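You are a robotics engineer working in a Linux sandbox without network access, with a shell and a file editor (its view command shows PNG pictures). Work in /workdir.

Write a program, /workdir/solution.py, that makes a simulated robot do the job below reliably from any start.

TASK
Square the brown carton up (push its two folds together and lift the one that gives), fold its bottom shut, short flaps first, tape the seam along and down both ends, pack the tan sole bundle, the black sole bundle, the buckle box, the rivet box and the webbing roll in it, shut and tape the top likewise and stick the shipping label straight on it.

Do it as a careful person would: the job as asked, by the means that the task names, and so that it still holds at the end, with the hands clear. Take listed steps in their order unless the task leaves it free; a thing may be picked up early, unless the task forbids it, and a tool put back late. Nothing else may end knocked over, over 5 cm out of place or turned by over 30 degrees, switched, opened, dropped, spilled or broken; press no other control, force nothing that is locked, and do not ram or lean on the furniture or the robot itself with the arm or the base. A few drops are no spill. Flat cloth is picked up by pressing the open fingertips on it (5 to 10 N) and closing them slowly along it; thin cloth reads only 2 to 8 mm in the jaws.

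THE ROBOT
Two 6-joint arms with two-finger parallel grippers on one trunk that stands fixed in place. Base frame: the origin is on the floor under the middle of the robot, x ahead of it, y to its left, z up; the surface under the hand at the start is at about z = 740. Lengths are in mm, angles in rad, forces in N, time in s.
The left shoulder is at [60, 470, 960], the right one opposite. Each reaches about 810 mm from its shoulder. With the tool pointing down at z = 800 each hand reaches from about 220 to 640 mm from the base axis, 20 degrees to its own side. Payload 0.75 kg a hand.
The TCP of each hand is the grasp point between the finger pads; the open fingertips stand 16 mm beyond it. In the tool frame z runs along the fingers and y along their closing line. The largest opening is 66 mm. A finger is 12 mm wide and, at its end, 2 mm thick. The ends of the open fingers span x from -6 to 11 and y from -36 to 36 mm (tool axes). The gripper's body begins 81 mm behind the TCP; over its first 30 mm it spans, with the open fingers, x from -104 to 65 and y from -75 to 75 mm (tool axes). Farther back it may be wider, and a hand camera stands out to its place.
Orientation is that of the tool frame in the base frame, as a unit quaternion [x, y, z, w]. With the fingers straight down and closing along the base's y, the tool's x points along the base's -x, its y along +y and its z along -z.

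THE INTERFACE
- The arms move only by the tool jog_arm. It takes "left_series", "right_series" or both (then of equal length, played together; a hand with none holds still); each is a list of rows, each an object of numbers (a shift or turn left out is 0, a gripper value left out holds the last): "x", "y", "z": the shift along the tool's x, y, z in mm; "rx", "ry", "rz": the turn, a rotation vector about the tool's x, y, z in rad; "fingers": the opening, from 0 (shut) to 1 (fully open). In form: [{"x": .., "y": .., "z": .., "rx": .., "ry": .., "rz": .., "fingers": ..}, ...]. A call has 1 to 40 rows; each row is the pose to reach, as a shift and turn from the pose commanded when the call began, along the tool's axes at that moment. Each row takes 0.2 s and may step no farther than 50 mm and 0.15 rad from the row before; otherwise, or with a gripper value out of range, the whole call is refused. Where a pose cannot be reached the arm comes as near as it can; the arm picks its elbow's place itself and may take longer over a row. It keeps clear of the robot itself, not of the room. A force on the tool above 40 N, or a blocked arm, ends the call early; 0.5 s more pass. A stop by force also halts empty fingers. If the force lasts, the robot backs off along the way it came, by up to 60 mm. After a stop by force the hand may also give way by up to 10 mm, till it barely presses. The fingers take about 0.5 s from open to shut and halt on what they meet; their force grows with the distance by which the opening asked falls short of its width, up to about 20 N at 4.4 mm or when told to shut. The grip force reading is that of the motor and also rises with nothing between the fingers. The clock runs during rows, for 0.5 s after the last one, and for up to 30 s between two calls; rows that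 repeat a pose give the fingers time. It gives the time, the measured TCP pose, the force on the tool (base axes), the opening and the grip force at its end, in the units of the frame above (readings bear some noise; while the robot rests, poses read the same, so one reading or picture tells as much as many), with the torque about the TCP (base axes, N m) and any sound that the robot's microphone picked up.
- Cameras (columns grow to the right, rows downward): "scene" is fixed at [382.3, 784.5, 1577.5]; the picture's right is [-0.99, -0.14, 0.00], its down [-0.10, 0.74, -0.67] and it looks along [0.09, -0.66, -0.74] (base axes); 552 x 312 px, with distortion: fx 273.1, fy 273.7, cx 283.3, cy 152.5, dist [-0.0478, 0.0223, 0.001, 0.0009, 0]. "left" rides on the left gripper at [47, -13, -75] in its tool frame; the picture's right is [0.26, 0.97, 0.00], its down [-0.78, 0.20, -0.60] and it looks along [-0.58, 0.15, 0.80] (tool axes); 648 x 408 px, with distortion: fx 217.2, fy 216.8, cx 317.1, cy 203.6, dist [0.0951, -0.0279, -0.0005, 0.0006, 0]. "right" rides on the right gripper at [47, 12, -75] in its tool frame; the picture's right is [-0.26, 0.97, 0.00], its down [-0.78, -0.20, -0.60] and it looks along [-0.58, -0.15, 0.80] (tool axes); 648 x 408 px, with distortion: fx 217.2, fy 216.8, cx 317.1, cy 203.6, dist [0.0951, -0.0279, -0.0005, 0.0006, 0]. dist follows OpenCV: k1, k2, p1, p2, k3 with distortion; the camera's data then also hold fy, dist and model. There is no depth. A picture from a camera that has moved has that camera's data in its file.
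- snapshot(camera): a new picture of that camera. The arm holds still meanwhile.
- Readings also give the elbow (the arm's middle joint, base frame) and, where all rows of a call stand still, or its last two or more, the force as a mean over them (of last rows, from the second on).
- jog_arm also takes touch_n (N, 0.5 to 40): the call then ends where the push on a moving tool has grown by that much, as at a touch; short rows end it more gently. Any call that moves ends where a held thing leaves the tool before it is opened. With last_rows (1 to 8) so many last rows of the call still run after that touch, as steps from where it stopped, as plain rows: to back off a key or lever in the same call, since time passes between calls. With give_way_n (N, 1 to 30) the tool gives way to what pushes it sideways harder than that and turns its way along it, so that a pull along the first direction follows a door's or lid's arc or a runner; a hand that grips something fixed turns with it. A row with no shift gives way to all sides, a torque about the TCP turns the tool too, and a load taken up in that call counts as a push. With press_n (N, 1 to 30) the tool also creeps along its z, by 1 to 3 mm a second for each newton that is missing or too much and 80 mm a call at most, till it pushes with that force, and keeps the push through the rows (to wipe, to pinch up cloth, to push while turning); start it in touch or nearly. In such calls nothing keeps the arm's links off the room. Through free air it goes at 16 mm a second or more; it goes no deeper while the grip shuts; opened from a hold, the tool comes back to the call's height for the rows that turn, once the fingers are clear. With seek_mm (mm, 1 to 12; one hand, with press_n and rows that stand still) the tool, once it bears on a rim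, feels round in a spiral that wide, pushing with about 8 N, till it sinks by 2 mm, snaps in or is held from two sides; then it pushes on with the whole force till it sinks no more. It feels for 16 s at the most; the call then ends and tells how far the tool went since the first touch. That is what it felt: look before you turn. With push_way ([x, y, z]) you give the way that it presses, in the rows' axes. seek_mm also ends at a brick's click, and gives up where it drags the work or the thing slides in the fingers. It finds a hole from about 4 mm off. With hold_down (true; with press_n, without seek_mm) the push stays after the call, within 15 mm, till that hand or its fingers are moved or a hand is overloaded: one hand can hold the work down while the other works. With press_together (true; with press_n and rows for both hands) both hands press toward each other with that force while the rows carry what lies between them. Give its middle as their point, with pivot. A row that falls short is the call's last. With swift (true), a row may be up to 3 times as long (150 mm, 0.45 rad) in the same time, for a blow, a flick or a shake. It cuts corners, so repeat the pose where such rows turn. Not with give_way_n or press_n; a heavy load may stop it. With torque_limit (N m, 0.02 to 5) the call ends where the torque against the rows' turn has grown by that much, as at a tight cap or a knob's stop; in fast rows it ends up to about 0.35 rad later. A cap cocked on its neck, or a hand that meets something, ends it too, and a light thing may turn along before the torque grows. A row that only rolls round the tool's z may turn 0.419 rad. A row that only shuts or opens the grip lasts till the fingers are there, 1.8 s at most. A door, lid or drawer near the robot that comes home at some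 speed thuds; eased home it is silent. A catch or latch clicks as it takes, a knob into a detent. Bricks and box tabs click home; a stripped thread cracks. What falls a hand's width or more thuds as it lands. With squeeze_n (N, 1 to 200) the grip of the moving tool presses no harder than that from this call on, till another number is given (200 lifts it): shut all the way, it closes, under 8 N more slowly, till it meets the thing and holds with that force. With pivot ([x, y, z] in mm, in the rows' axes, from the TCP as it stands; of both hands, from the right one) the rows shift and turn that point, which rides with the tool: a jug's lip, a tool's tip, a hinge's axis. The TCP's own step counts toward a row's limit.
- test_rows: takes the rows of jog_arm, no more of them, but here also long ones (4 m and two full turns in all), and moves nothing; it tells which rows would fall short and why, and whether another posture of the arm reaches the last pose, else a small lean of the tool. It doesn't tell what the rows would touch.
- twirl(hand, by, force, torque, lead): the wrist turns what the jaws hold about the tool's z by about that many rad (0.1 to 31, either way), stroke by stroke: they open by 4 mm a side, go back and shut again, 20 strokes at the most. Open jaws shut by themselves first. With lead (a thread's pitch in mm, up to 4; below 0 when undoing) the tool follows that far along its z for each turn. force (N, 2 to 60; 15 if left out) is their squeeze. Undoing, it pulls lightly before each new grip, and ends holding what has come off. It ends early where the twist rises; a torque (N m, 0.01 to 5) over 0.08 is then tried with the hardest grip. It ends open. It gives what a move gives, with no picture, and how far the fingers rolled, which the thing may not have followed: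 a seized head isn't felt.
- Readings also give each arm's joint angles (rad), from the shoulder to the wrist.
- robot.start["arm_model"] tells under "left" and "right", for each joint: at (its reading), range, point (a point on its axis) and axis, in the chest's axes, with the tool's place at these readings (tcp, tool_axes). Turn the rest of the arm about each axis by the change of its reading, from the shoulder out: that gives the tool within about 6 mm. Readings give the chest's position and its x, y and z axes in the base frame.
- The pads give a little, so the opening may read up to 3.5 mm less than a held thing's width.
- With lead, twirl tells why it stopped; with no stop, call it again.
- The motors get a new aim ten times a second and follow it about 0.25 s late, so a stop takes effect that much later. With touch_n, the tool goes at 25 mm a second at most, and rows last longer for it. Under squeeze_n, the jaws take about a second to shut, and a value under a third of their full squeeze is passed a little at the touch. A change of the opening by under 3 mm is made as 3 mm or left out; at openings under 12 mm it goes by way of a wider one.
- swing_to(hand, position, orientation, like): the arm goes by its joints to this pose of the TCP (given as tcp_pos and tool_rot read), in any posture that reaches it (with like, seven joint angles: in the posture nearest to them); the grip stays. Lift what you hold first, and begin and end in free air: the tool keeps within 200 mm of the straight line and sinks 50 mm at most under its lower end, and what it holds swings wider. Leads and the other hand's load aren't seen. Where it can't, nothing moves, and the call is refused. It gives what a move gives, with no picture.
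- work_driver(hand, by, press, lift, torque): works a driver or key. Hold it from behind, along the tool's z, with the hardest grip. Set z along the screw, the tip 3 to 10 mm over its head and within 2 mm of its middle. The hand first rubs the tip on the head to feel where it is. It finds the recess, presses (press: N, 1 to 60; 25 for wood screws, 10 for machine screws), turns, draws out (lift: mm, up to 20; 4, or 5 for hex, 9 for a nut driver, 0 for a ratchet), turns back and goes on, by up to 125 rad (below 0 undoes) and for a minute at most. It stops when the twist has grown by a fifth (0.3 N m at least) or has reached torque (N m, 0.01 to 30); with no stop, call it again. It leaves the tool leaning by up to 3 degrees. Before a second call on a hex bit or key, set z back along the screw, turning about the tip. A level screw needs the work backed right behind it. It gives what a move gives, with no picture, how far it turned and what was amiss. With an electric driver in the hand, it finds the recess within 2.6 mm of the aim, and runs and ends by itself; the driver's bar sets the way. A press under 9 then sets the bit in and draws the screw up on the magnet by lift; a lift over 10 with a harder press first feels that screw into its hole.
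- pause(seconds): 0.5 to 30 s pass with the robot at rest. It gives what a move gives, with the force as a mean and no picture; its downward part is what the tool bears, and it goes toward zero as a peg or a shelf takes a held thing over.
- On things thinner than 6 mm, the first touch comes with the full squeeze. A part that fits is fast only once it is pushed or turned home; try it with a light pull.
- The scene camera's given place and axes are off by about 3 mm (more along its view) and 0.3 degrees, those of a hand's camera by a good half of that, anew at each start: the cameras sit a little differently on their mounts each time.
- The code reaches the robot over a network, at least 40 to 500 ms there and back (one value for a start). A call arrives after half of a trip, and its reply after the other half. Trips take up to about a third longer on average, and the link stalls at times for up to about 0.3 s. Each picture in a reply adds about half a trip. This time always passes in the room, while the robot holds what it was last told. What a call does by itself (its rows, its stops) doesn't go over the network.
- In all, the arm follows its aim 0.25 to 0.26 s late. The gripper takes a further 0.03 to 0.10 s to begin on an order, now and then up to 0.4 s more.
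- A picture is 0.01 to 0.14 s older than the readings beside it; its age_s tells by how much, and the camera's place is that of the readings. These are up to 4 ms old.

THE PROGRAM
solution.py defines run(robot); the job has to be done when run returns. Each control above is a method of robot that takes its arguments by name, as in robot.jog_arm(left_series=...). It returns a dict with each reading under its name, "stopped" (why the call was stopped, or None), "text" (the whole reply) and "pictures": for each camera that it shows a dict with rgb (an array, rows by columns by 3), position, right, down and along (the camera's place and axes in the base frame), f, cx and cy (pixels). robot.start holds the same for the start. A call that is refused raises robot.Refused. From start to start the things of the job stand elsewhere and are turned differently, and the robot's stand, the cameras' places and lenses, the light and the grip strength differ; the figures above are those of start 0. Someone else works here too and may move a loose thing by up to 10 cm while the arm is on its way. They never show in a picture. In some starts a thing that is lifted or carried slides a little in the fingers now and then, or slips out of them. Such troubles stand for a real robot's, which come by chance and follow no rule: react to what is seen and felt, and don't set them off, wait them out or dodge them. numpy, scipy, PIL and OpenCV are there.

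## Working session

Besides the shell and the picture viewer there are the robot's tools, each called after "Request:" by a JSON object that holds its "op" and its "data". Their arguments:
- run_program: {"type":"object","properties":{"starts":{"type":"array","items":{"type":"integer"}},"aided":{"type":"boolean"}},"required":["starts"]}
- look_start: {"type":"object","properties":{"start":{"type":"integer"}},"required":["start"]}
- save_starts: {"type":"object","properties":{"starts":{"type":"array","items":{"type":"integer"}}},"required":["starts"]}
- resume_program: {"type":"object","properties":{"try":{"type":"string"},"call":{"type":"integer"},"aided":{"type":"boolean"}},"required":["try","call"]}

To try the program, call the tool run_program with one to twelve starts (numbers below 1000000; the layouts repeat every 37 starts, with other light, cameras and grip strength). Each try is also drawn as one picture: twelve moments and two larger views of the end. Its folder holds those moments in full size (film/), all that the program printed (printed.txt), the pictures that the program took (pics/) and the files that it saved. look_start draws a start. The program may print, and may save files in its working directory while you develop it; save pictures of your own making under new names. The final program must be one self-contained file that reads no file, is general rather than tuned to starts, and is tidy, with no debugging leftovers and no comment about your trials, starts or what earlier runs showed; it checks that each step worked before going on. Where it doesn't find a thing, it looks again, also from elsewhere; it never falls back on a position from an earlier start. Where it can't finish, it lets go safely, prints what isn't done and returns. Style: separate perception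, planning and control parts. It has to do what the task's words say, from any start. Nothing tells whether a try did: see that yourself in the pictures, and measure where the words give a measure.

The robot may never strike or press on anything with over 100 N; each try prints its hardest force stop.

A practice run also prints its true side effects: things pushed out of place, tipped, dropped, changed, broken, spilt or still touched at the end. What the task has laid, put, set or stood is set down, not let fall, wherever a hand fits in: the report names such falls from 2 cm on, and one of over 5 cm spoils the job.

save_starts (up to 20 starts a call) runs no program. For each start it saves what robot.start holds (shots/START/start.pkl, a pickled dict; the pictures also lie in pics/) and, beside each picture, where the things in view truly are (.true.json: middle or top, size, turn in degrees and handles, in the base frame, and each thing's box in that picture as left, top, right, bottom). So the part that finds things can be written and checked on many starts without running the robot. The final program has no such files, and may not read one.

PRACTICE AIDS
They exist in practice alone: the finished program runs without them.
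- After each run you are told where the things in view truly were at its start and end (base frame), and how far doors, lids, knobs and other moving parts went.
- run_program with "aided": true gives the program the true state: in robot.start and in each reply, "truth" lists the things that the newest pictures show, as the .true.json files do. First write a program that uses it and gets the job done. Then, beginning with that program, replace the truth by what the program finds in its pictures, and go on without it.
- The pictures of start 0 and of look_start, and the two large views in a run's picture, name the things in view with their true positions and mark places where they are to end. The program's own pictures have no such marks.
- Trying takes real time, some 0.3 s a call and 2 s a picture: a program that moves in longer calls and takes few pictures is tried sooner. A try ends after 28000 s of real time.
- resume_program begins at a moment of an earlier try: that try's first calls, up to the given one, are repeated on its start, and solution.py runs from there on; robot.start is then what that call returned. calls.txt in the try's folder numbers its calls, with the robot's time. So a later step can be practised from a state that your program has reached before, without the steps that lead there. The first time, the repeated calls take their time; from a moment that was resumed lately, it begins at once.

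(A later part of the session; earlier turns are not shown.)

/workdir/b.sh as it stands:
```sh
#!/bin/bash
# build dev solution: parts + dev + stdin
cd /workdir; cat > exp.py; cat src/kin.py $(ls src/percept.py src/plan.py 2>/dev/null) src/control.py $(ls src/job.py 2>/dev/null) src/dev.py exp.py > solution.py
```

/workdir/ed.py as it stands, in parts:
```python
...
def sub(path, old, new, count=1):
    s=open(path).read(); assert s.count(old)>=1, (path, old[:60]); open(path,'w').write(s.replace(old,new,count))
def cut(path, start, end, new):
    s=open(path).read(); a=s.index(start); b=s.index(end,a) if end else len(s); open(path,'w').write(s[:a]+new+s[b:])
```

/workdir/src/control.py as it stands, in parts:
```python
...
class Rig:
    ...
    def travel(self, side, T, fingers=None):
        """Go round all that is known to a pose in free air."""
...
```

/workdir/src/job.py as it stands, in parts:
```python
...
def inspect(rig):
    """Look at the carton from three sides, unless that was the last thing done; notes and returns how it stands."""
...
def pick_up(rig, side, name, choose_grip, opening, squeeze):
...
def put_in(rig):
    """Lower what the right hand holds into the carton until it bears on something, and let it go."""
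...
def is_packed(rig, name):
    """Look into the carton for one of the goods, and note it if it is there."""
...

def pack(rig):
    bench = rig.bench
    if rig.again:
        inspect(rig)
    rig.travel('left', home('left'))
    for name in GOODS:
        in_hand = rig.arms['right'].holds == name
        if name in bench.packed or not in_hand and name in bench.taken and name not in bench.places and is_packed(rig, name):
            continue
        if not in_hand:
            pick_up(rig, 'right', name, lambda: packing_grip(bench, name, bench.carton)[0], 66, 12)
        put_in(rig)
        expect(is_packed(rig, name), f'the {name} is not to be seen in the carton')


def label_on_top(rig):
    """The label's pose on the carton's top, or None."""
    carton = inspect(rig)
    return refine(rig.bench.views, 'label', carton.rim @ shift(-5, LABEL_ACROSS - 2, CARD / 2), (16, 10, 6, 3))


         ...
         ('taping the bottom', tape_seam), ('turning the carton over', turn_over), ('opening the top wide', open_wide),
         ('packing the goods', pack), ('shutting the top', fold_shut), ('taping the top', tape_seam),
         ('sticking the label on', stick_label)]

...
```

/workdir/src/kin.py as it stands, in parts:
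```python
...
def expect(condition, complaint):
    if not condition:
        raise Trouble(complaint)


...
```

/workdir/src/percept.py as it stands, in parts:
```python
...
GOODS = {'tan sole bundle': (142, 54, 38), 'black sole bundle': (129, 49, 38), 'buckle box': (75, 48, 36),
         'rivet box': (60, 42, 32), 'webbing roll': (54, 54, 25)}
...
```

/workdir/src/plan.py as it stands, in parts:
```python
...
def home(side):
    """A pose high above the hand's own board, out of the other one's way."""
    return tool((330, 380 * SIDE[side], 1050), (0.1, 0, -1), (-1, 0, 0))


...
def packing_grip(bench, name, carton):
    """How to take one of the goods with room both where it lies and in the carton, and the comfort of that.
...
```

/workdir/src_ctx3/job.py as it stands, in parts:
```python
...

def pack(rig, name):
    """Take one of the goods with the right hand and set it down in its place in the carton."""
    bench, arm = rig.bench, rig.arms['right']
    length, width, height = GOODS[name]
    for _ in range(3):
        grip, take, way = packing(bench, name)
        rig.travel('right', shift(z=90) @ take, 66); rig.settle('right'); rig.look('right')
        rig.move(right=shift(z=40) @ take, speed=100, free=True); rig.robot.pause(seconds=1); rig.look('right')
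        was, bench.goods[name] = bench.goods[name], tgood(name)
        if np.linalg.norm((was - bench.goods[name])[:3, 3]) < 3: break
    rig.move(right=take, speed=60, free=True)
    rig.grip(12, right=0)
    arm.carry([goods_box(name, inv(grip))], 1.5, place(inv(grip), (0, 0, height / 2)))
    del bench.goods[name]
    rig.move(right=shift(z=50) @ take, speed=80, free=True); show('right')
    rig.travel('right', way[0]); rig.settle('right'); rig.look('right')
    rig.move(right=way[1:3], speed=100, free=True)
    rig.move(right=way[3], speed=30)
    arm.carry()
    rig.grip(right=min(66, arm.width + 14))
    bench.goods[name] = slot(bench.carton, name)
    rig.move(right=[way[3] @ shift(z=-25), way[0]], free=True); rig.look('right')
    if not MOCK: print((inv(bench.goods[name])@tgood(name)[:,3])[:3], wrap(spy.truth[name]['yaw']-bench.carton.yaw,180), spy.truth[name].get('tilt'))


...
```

```bash
cd /workdir && cat src/dev.py && head -40 mock.py && cat ed.py
```

```text
import pickle, os, sys, time, traceback
from copy import deepcopy
np.set_printoptions(precision=1, suppress=True, linewidth=250)
RESUME, MOCK, AID, UNTIL, main = None, False, False, 99, None
T0 = time.time()
def log(*a):
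    line = f'{spy.n:4d} {spy.t:4.0f}s {(time.time() - T0) / 60:4.1f}m ' + ' '.join(map(str, a))
    if MOCK == 2: print(line)
    open('log.txt', 'a').write(line + '\n')
def say(*a):
    log(*a)
    if MOCK != 2: print(spy.n, *a)
class Spy:
    """dev proxy: counts calls, logs replies and state"""
    def __init__(s, robot):
        s.r = robot; s.Refused = robot.Refused; s.start = robot.start; s.n = 0; s.t = 0; s.truth = {}; s.log = []; s.rig = None; s.now = {}; s.tag = ''; s.shear = 2.0; s.inhand = {}
    def see(s, r, name):
        s.now = {t['name']: t for t in r.get('truth', [])}; s.t = r.get('t', s.t)
        held = [{'gun': 'red tape gun', 'label': 'shipping label'}.get(a.holds, a.holds) for a in s.rig.arms.values()] if s.rig else []
        for n, t in s.now.items():
            if n in s.truth and n not in held and not n.startswith('brown') and 'centre' in t and not (s.rig.bench and n in s.rig.bench.packed):
                d = np.subtract(t['centre'], s.truth[n]['centre'])
                if np.linalg.norm(d) > 4: log('   MOVED', n, d, t['centre'], t['yaw'], t['tilt'])
        for h, a in s.rig.arms.items() if s.rig and 'left_joint angles' in r else ():
            t = s.now.get({'gun': 'red tape gun'}.get(a.holds, a.holds))
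            if not a.holds: s.inhand.pop(h, None)
            elif t:
                U = inv(forward(h, np.delete(r[h + '_joint angles'], 2) + a.offset)); p = place(U, t['centre'])
                if h not in s.inhand or np.linalg.norm(p - s.inhand[h]) > 5 and not a.push.any(): log('   INHAND', a.holds, (p - place(a.held, (-141, 50, 0) if a.holds == 'gun' else (0, 0, GOODS[a.holds][2] / 2))).round(), 'tilt', t['tilt'], 'w', r[h + '_grip_width']); s.inhand[h] = p
        s.truth.update(s.now)
        if MOCK: return
        pics = r.get('pictures', {})
        for c, p in pics.items(): cv2.imwrite(f'p{s.n:03d}_{c}.png', np.ascontiguousarray(p['rgb'][:, :, ::-1]))
        e = {k: v for k, v in r.items() if k != 'pictures'}
        e['cams'] = {c: {k: v for k, v in p.items() if k != 'rgb'} for c, p in pics.items()}
        s.log.append(dict(n=s.n, name=name, tag=s.tag, reply=e, state=state() if s.rig and (pics or name != 'snapshot') else None))
        extra = [l for l in r.get('text', '').split('\n') if not l.startswith(('t:', 'left_', 'right_', 'chest', 'left joints', 'right joints', 'taken'))]
        extra = [l for l in extra if l and not (l.startswith('stops so far') and not r['stopped'])]
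        if extra and name != 'start': log('   !!', ' / '.join(extra)[:230])
    def __getattr__(s, name):
        def call(**kw):
            r = getattr(s.r, name)(**kw); s.n += 1; s.see(r, name); return r
        return call
def plain(c): return (type(c).__name__, c.x, c.y, c.yaw, c.shear, c.legs, dict(c.flaps))
def unplain(p): return globals()[p[0]](*p[1:])
def state():
    b = g.bench and dict(g.bench.__dict__, views=None, seen_at=None, carton=plain(g.bench.carton), last_seen=plain(g.bench.last_seen))
    return deepcopy(dict(bench=b, arms={h: a.__dict__ for h, a in g.arms.items()}, eyes={k: v for k, v in g.eyes.__dict__.items() if k != 'arms'}, stands=STANDS))
def restore(g, st):
    for h, d in st['arms'].items(): g.arms[h].__dict__.update(deepcopy(d))
    g.eyes.__dict__.update(st['eyes']); STANDS.update(st['stands'])
    if st['bench']:
        g.bench = object.__new__(Bench); g.bench.taken = {}; g.bench.__dict__.update(deepcopy(st['bench']), carton=unplain(st['bench']['carton']), last_seen=unplain(st['bench']['last_seen']))
def mark(name):
    if not MOCK: pickle.dump(dict(n=spy.n, state=state(), truth=spy.truth, step=spy.step), open(f'mark_{name}.pkl', 'wb')); pickle.dump(spy.log, open('log.pkl', 'wb'))
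def show(*sides, tag=''):
    log(tag, *[f'{h[0]} tip{tip_of(a.pose).round().astype(int)} lag{a.lag.round().astype(int)} F{a.force.round().astype(int)} w{a.width:.0f}' for h in sides for a in [g.arms[h]]])
def ang(T=None):
    for n, t in (spy.now if T is None else T).items():
        if n.endswith(('left wall', 'right wall')): return t['now']
        if n.endswith('back wall'): return 180 - t['now']
    return -1
def tcarton(T=None):
    """true carton frame from truth entries"""
    T = spy.now if T is None else T
    a = ang(T)
    if a < 0: a = spy.shear
    spy.shear = a
    fl = {(n.split()[3], n.split()[2]): t['now'] for n, t in T.items() if n.endswith('flap')}
    pl = carton_plates(a, fl); A, B, U, V = [], [], [], []
    ys = dict(front=(0, 1, 0), left=(0, -cos(a), sin(a)), back=(0, -1, 0), right=(0, cos(a), -sin(a)))
    for n, t in T.items():
        w = n.split()
        if n == 'brown carton': A.append(pl['front'].mean(0)); B.append(t['centre'])
        elif n.endswith('wall') and w[0] == 'brown': A.append(pl[w[2]].mean(0)); B.append(t['centre']); U.append((-1, 0, 0)); V.append(t['axis'])
        elif n.endswith('flap'): A.append(pl[w[3], w[2]].mean(0)); B.append(t['centre']); U.append(vec(*ys[w[2]]) * (1 if w[3] == 'bottom' else -1)); V.append(t['axis'])
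    if len(A) < 2: return None
    A, B = np.array(A), np.array(B, float)
    M = (B - B.mean(0)).T @ (A - A.mean(0)) + 3000 * np.array(V).T @ np.array(U)
    u, _, vt = np.linalg.svd(M); Rm = u @ np.diag([1, 1, np.linalg.det(u @ vt)]) @ vt
    return frame(Rm, B.mean(0) - Rm @ A.mean(0))
def tbox(T=None):
    """carton from truth"""
    C = tcarton(T)
    if C is None: return None
    a = spy.shear; m = place(C, tube_middle(a)); up = 'bottom' if C[2, 0] < 0 else 'top'
    if abs(C[2, 0]) < 0.7: c = Tube(*C[:2, 3], heading(C), a); c.tilt = np.degrees(np.arccos(min(1, C[2, 2]))); c.up = C[2, 3] - 740; return c
    fl = {n.split()[2]: t['now'] for n, t in spy.truth.items() if n.endswith(up + ' flap')}
    yaw = np.degrees(np.arctan2(C[1, 1], C[0, 1])); fl = {**dict.fromkeys(WALLS, 0.0), **fl}
    if up == 'top': fl = dict(fl, front=fl['back'], back=fl['front']); a = 180 - a
    if abs(wrap(yaw - 70)) > 90: yaw = wrap(yaw + 180); fl = dict(front=fl['back'], back=fl['front'], left=fl['right'], right=fl['left'])
    c = Carton(m[0], m[1], yaw, a, up == 'bottom', fl); c.tilt = np.degrees(np.arccos(min(1, abs(C[2, 0])))); c.up = m[2] - c.middle[2]; return c
def tell(c):
    if c is None: return '-'
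    return (f"{'T' if isinstance(c, Tube) else 'L' if c.legs else 'U'} {c.x:.0f},{c.y:.0f} h{c.yaw:.1f} sh{c.shear:.0f} " + ('' if isinstance(c, Tube) else ' '.join(f'{k[0]}{c.flaps[k]:.0f}' for k in WALLS))
            + (f' tilt{c.tilt:.0f} up{c.up:.0f}' if hasattr(c, 'tilt') and (c.tilt > 1.5 or abs(c.up) > 2) else ''))
def tthing(n, T=None):
    t = (spy.truth if T is None else T).get({'gun': 'red tape gun', 'label': 'shipping label'}.get(n, n))
    if t is None: return None
    if n == 'gun': return level(*t['centre'][:2], t['yaw'], 778) @ shift(141, -50, 0)
    return level(*t['centre'][:2], t['yaw'] + 90, t['centre'][2] - (GOODS[n][2] / 2 if n in GOODS else 0))
def off(n, A):
    B = tthing(n)
    if A is None or B is None: return 'none' if A is None else f'{A[:3, 3].round()} {heading(A):.0f}'
    at = (-141, 50, 0) if n == 'gun' else (0, 0, 0)
    return np.r_[place(A, at) - place(B, at), 0 if 'roll' in n else wrap(heading(A) - heading(B), 180)].round().astype(int).tolist()
def pg():
    """believed and true roller place in the rim frame"""
    L, b = g.arms['left'], g.bench.carton
    U = L.pose @ L.held; t = spy.now.get('red tape gun'); B = inv(b.rim) @ U
    s = f'   roller {B[:3,3].round()} lean {np.degrees(np.arctan2(-B[0,0],-B[2,0])):.0f} lag{(inv(b.rim)[:3,:3]@(U[:3,3]-(L.goal@L.held)[:3,3])).round()} F{(inv(b.rim)[:3,:3]@L.force).round()} w{L.width:.1f}'
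    c = tbox()
    if t and c:
        c0, h = (place(inv(c.rim), p) for p in (t['centre'], t['handles'][0])); d = h - c0; l = np.degrees(np.arctan2(d[0], d[2]) - np.arctan2(18, 93))
        s += f" TRUE {(c0-gun_at(0,0,l)[:3,:3]@(-141,50,0)).round()} lean {l:.0f} {tell(c)}"
    log(s)
def wrapped(name, before=None, after=None, owner=None):
    f = getattr(owner, name) if owner else globals()[name]
    def w(*a, **k):
        if before: before(*a, **k)
        r = f(*a, **k)
        if after:
            r2 = after(r, *a, **k); r = r if r2 is None else r2
        return r
    setattr(owner, name, w) if owner else globals().__setitem__(name, w)
def instrument():
    for n in ('shift_flat open_tube stand_carton bend fold_short_flap fold_long_flaps flip pick_up put_back put_in peel_label lay_label wipe_label recover look_for').split():
        def before(rig, *a, n=n, **k):
            spy.tag = n; mark(f'{spy.n}'); log('>', n, *[x if isinstance(x, (str, tuple)) else tell(x) for x in a if isinstance(x, (str, tuple, Carton))])
        wrapped(n, before, lambda r, *a, **k: None if MOCK else log('  done', tell(tbox())))
    wrapped('plan_flip', None, lambda r, b, c, goal: log('   flip to', tell(goal), r[1], f'{r[2]:.2f}'))
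    wrapped('choose_hand', None, lambda r, o, poses, obst, w, what: log('   grip', r[0], r[1][1][:3, 2].round(2), r[1][1][:3, 3].round(), r[1][1][:3, 0].round(1), f'ease {ease(r[0], poses(r[1]), obst, w):.2f}'))
    wrapped('choose', None, lambda r, *a, **k: log('   lean', r) if k.get('what') == 'bend the tube' else None)
    wrapped('plan_long_flaps', None, lambda r, *a: log('   longs', r[0], [(round(np.degrees(np.arcsin(abs(G[0][1, 2])))), G[1]) for G in r[1].values()], r[3]))
    for n in ('choose_both',):
        wrapped(n, None, lambda r, *a, **k: log('   chose', str(r if isinstance(r, dict) else r[0])[:110]) if 'array' not in str(r if isinstance(r, dict) else r[0]) else None)
    if MOCK: return
    def found(r, views, expected):
        t = tbox(); log(f'  SEEN {tell(r[0])} ({r[1]:.2f}) TRUE {tell(t)}')
        if t and AID:
            c = r[0]; e = [np.hypot(c.x - t.x, c.y - t.y) / 8, abs(wrap(c.yaw - t.yaw)) / 4, abs(c.shear - t.shear) / 8] + [abs(c.flaps[k] - t.flaps[k]) / 8 for k in LONG] + [(c.flaps[k] > 50) != (t.flaps[k] > 50) for k in SHORT]
            if max(e) >= 1 or r[1] <= 0.55 or type(c) != type(t) or c.legs != t.legs: say('AIDED carton'); return t, 1.0
    wrapped('find_carton', None, found)
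    def refined(r, views, n, T, *a):
        log('  refine', n, off(n, r), 'from', off(n, T))
    wrapped('refine', None, refined)
    wrapped('lies_in', None, lambda r, v, c, n: log('   in', n, r, (spy.truth[n]['centre'], spy.truth[n]['tilt']) if n in spy.truth else ''))
    wrapped('card_share', None, lambda r, view, c: log(f'   share {view.camera} {r:.2f}', tell(tbox()) if view.camera == 'scene' else ''))
    wrapped('tape_contrasts', None, lambda r, *a: log('   tape', ' '.join(f'{v:.1f}' for v in r)))
    wrapped('roll', None, lambda *a, **k: pg(), Taping)
    wrapped('grip', None, lambda r, rig, *a, **k: show(*[h for h in SIDE if h in k], tag='   grip'), Rig)
    wrapped('wait', None, lambda r, rig, *a: show(*SIDE, tag='   held ' + tell(tbox())), Rig)
    wrapped('lifting_way', None, lambda r, b, n, T, G: log('   turn', round(heading(r[8] @ inv(G) @ ry(-56)) - heading(T))) if n == 'gun' else None)
    def ingun(r, views, T):
        t = spy.now.get('red tape gun'); s = ''
        if t: c, h = place(inv(T), t['centre']), place(inv(T), t['handles'][0]); s = f'TRUE {c[0] + 141:.0f} {c[2] + (c[2] - h[2]) * 141 / 93:.0f}'
        log('   gun', None if r is None else (inv(T) @ r)[:3, 3].round(), s)
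    wrapped('gun_in_hand', None, ingun)
    def calibrated(r, rig, *a):
        t = tbox(spy.truth); F = r['flat'] @ shift(y=80)
        log('  cal', *[f'{n[:5]}{off(n, T)}' for n, T in r.items() if n in BELONGS['left'] + BELONGS['right']], f'flat {F[:2,3]} {heading(F):.1f} TRUE {tell(t)} edge {r["edge"][0,3]:.0f}')
    wrapped('calibrate', None, calibrated, Rig)
def run(robot):
    global g, spy
    spy = Spy(robot); g = Rig(spy); spy.step = 0; spy.see(robot.start, 'start'); spy.rig = g; instrument()
    if RESUME:
        m = pickle.load(open(f'/workdir/runs/{RESUME[0]}/mark_{RESUME[1]}.pkl', 'rb'))
        restore(g, m['state']); spy.n, spy.step, spy.truth = m['n'], m['step'], dict(m['truth'], **({} if MOCK else spy.truth))
        if 'left_joint angles' not in g.reply: g.reply = dict(g.reply, t=-1)
    if MOCK: robot.adopt(g)
    try:
        if main: return main()
        for spy.step in range(spy.step, min(UNTIL, len(STEPS))):
            what, step = STEPS[spy.step]; log('==', spy.step, what); mark(f's{spy.step}')
            def logged(rig):
                try: step(rig)
                except Trouble as e:
                    log('TROUBLE', e, [f.name for f in traceback.extract_tb(sys.exc_info()[2]) if f.name not in ('w', 'logged', 'expect')]); print(spy.n, end=' '); raise
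            if not carry_out(g, logged, 1 if MOCK else 4): say('GAVE UP', what); break
        else: say('finished')
        if g.bench and UNTIL > 20: carry_out(g, clear_hands)
    except Trouble as e: say('TROUBLE', e)
    finally:
        log('end'); mark('end')
def why(side, poses, obstacles, width, tips=0):
    for k, T in enumerate(poses):
        f = inverse(side, T); st = np.linalg.norm(T[:3, 3] - HAND * T[:3, 2] - shoulder(side))
        boxes = obstacles[k] if isinstance(obstacles[0], list) else obstacles; P = hand_points(T, width, tips)
        gs = [gap(P, [b]) for b in boxes]; j = int(np.argmin(gs)); i = int(np.argmin([gap(p[None], [boxes[j]]) for p in P]))
        print(f'  {side[0]}{k} st{st:.0f}', np.degrees(f[0]).round() if f else None, f'gap {gs[j]:.0f} box{j}', boxes[j].mean(0).round(), 'hand pt', place(inv(T), P[i]).round())
def explain():
    """print why the options of the last failed choice fail"""
    f = best_of; fails = []
    def w(side, options, poses_of, obstacles, width, tips=0.0):
        r = f(side, options, poses_of, obstacles, width, tips)
        if r[0] is None:
            o = max(options, key=lambda o: ease(side, poses_of(o), obstacles, width, tips, -9))
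            fails.append((spy.n, ease(side, poses_of(o), obstacles, width, tips, -9), str(o)[:60].replace('\n', ''), side, poses_of(o), obstacles, width, tips))
        return r
    globals()['best_of'] = w
    def tell_why(*a):
        for side in SIDE:
            last = [x for x in fails if x[0] == fails[-1][0] and x[3] == side]
            if last: x = max(last, key=lambda x: x[1]); print(' option', x[2]); why(*x[3:])
    wrapped('recover', tell_why)
"""python3 mock.py [-v] starts...: plan the whole job with believed = true state"""
import sys,pickle,os,time,numpy as np
sys.path.insert(0,'/workdir'); import truthutil
def one(start,verbose):
    os.chdir('/workdir'); ns={}
    exec(compile(open('/workdir/solution.py').read(),'/workdir/solution.py','exec'),ns); ns['MOCK']=2 if verbose else 1
    N=type('N',(),{'__getattr__':lambda s,k:ns[k]})()
    class M:
        class Refused(Exception): pass
        def __init__(s):
            s.start=pickle.load(open(f'/workdir/shots/{start}/start.pkl','rb')); s.T=truthutil.things(start)
            s.start['truth']=list(s.T.values()); s.w={'left':66,'right':66}; s.t=0
        def adopt(s,g): pass
        def rep(s):
            r=dict(s.start); r['pictures']={}; r['text']='t:'; r['t']=s.t; r['truth']=[]
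            for h,a in ns['g'].arms.items():
                r[h+'_joint angles']=list(np.insert(a.q_goal,2,0)); r[h+'_grip_width']=s.w[h]
            return r
        def jog_arm(s,**k):
            s.t+=0.8+0.2*max(len(k.get(h+'_series',[])) for h in s.w)
            for h in s.w:
                prev=np.eye(4)
                for r in k.get(h+'_series',[]):
                    T=N.nudge(np.array([r[a] for a in ('x','y','z','rx','ry','rz')])); d=N.as_six(N.inv(prev)@T); prev=T
                    if np.linalg.norm(d[:3])>50 or np.linalg.norm(d[3:])>.15: print('ROW TOO LONG',d)
                    if 'fingers' in r: s.w[h]=r['fingers']*66 or ((40 if h=='right' else 22) if ns['spy'].tag=='pick_up' else 2.5)
            return s.rep()
        def pause(s,seconds): s.t+=seconds; return s.rep()
    m=M(); L=pickle.load(open('/workdir/layouts.pkl','rb'))[start%37]
    def survey(rig):
        rig.move(N.leaning('left',*N.SURVEY[0]),N.leaning('right',*N.SURVEY[0]))
        rig.bench=N.Bench(L)
        for side,board in rig.bench.boards.items():
            for way,a in zip(N.FROM_ABOVE,(0,70)): N.look_from(rig,side,board[:3,3]+(a,0,50),*way)
    ns['STEPS'][0]=('survey',survey); ns['Rig'].look=lambda s,c:None
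    rng=np.random.default_rng(start); last=[None]
    def noisy(v,e):
        if '-n' not in sys.argv or isinstance(e,N.Tube) or last[0] is not None and e.near(last[0],1,1): return e,1.0
        last[0]=e.changed(x=e.x+rng.uniform(-7,7),y=e.y+rng.uniform(-7,7),yaw=e.yaw+(rng.uniform(-4,7) if e.yaw<60 else rng.uniform(-3,4))); return last[0],1.0
    ns['carton_views']=lambda *a:[]; ns['find_carton']=noisy
K,P,L,C,J,D=(f'/workdir/src/{n}.py' for n in ('kin','percept','plan','control','job','dev'))
def sub(path, old, new, count=1):
    s=open(path).read(); assert s.count(old)>=1, (path, old[:60]); open(path,'w').write(s.replace(old,new,count))
def cut(path, start, end, new):
    s=open(path).read(); a=s.index(start); b=s.index(end,a) if end else len(s); open(path,'w').write(s[:a]+new+s[b:])
```

```bash
cd /workdir && cat > /tmp/e.py <<'E'
import sys; sys.path.insert(0,'/workdir')
from ed import *
cut(J,'def pack(rig):','def label_on_top','''def pack(rig, name):
    bench = rig.bench
    if rig.again:
        inspect(rig)
    rig.travel('left', home('left'))
    if not rig.arms['right'].holds:
        if name in bench.taken and name not in bench.places and is_packed(rig, name):
            return
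        pick_up(rig, 'right', name, lambda: packing_grip(bench, name, bench.carton)[0], 66, 12)
    put_in(rig)
    expect(is_packed(rig, name), f'the {name} is not to be seen in the carton')


''')
sub(J,"""         ('packing the goods', pack), ('shutting the top', fold_shut), ('taping the top', tape_seam),
         ('sticking the label on', stick_label)]""","""         *[(f'packing the {name}', partial(pack, name=name)) for name in GOODS],
         ('shutting the top', fold_shut), ('taping the top', tape_seam), ('sticking the label on', stick_label)]""")
E
python3 /tmp/e.py; head -30 src/kin.py; sed -n 40,80p mock.py
```

```text
from contextlib import suppress
from copy import copy

import cv2
import numpy as np
from scipy.spatial.transform import Rotation

# ======================================================================
# Geometry.  Poses are 4 x 4 matrices in mm; angles are degrees, except joint angles.
# ======================================================================

SIDE = {'left': 1.0, 'right': -1.0}
OTHER = {'left': 'right', 'right': 'left'}
UPPER_ARM, FOREARM, HAND, ELBOW_OFFSET, REACH = 305.8, 300.0, 199.7, 0.1965, 596.0
TIP = 16.0
JOINT_RANGE = np.array([[-3.054, 3.054], [-1.815, 1.221], [0.035, 3.106],
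                        [-3.054, 3.054], [-1.832, 2.199], [-3.054, 3.054]])


class Trouble(Exception):
    """A step cannot be carried out or did not work."""


def expect(condition, complaint):
    if not condition:
        raise Trouble(complaint)


def vec(*values):
    return np.array(values, float)
    ns['carton_views']=lambda *a:[]; ns['find_carton']=noisy
    worst={}
    def watch(rig,tracks,fingers=None,*a,**k):
        if not rig.bench: return
        for h,tr in tracks.items():
            arm=rig.arms[h]; f=fingers.get(h) if isinstance(fingers,dict) else fingers
            for n,T0 in rig.bench.places.items():
                if n==watch.name: continue
                for T in tr[::2]+tr[-1:]:
                    P=np.concatenate([N.hand_points(T,arm.width if f is None else f)]+[N.place(T,N.skin(b,15.)) for b in arm.load])
                    d=N.gap(P,N.boxes_of(n,T0),10); key=(ns['spy'].tag,h[0],n[:5]); worst[key]=min(worst.get(key,9),d)
    watch.name=None
    for f in ('pick_up','put_back','peel_label'): ns['wrapped'](f,lambda rig,*a,f=f: setattr(watch,'name',a[1] if f=='pick_up' else 'gun' if f=='put_back' else 'label'),lambda *a: setattr(watch,'name',None))
    ns['wrapped']('play',watch,None,N.Rig)
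    ns['refine']=lambda v,n,T,*a: None if n=='label' and a and 'label' in ns['g'].bench.places else T
    ns['lies_in']=lambda *a:True; ns['gun_in_hand']=lambda v,T:T
    if 'tape_contrasts' in ns: ns['tape_contrasts']=lambda v,c:np.full(15,1.0*(c.flaps['front']>85))
    if '-w' in sys.argv: ns['explain']()
    ex=ns['expect']; ns['expect']=lambda c,w: None if 'missed' in w else ex(c,w)
    src=open('/workdir/solution.py').read(); a=src.index('def open_tube'); b=src.index('\ndef ',a)
    exec(src[a:b].replace('if shear > 15 or','if True or'),ns)
    os.makedirs(f'/tmp/m{start}',exist_ok=True); os.chdir(f'/tmp/m{start}'); open('log.txt','w'); t=time.time(); print(f'[{start}]',end=' ',flush=True); ns['run'](m)
    print(f'     calls {ns["spy"].n} sim {m.t:.0f}s cpu {time.time()-t:.0f}s',*[f'{"/".join(k)}:{d:.0f}' for k,d in worst.items() if d<3],flush=True)
for a in sys.argv[1:]:
    if a[0]!='-': one(int(a),'-v' in sys.argv)
```

```bash
cd /workdir && sed -i 's/^from copy import copy$/from copy import copy\nfrom functools import partial/' src/kin.py && ./b.sh <<'E'
AID=False
E
python3 -c "import solution; print([s[0] for s in solution.STEPS])"
```

```text
['finding the things', 'squaring the carton up', 'folding the bottom shut', 'taping the bottom', 'turning the carton over', 'opening the top wide', 'packing the tan sole bundle', 'packing the black sole bundle', 'packing the buckle box', 'packing the rivet box', 'packing the webbing roll', 'shutting the top', 'taping the top', 'sticking the label on']
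```

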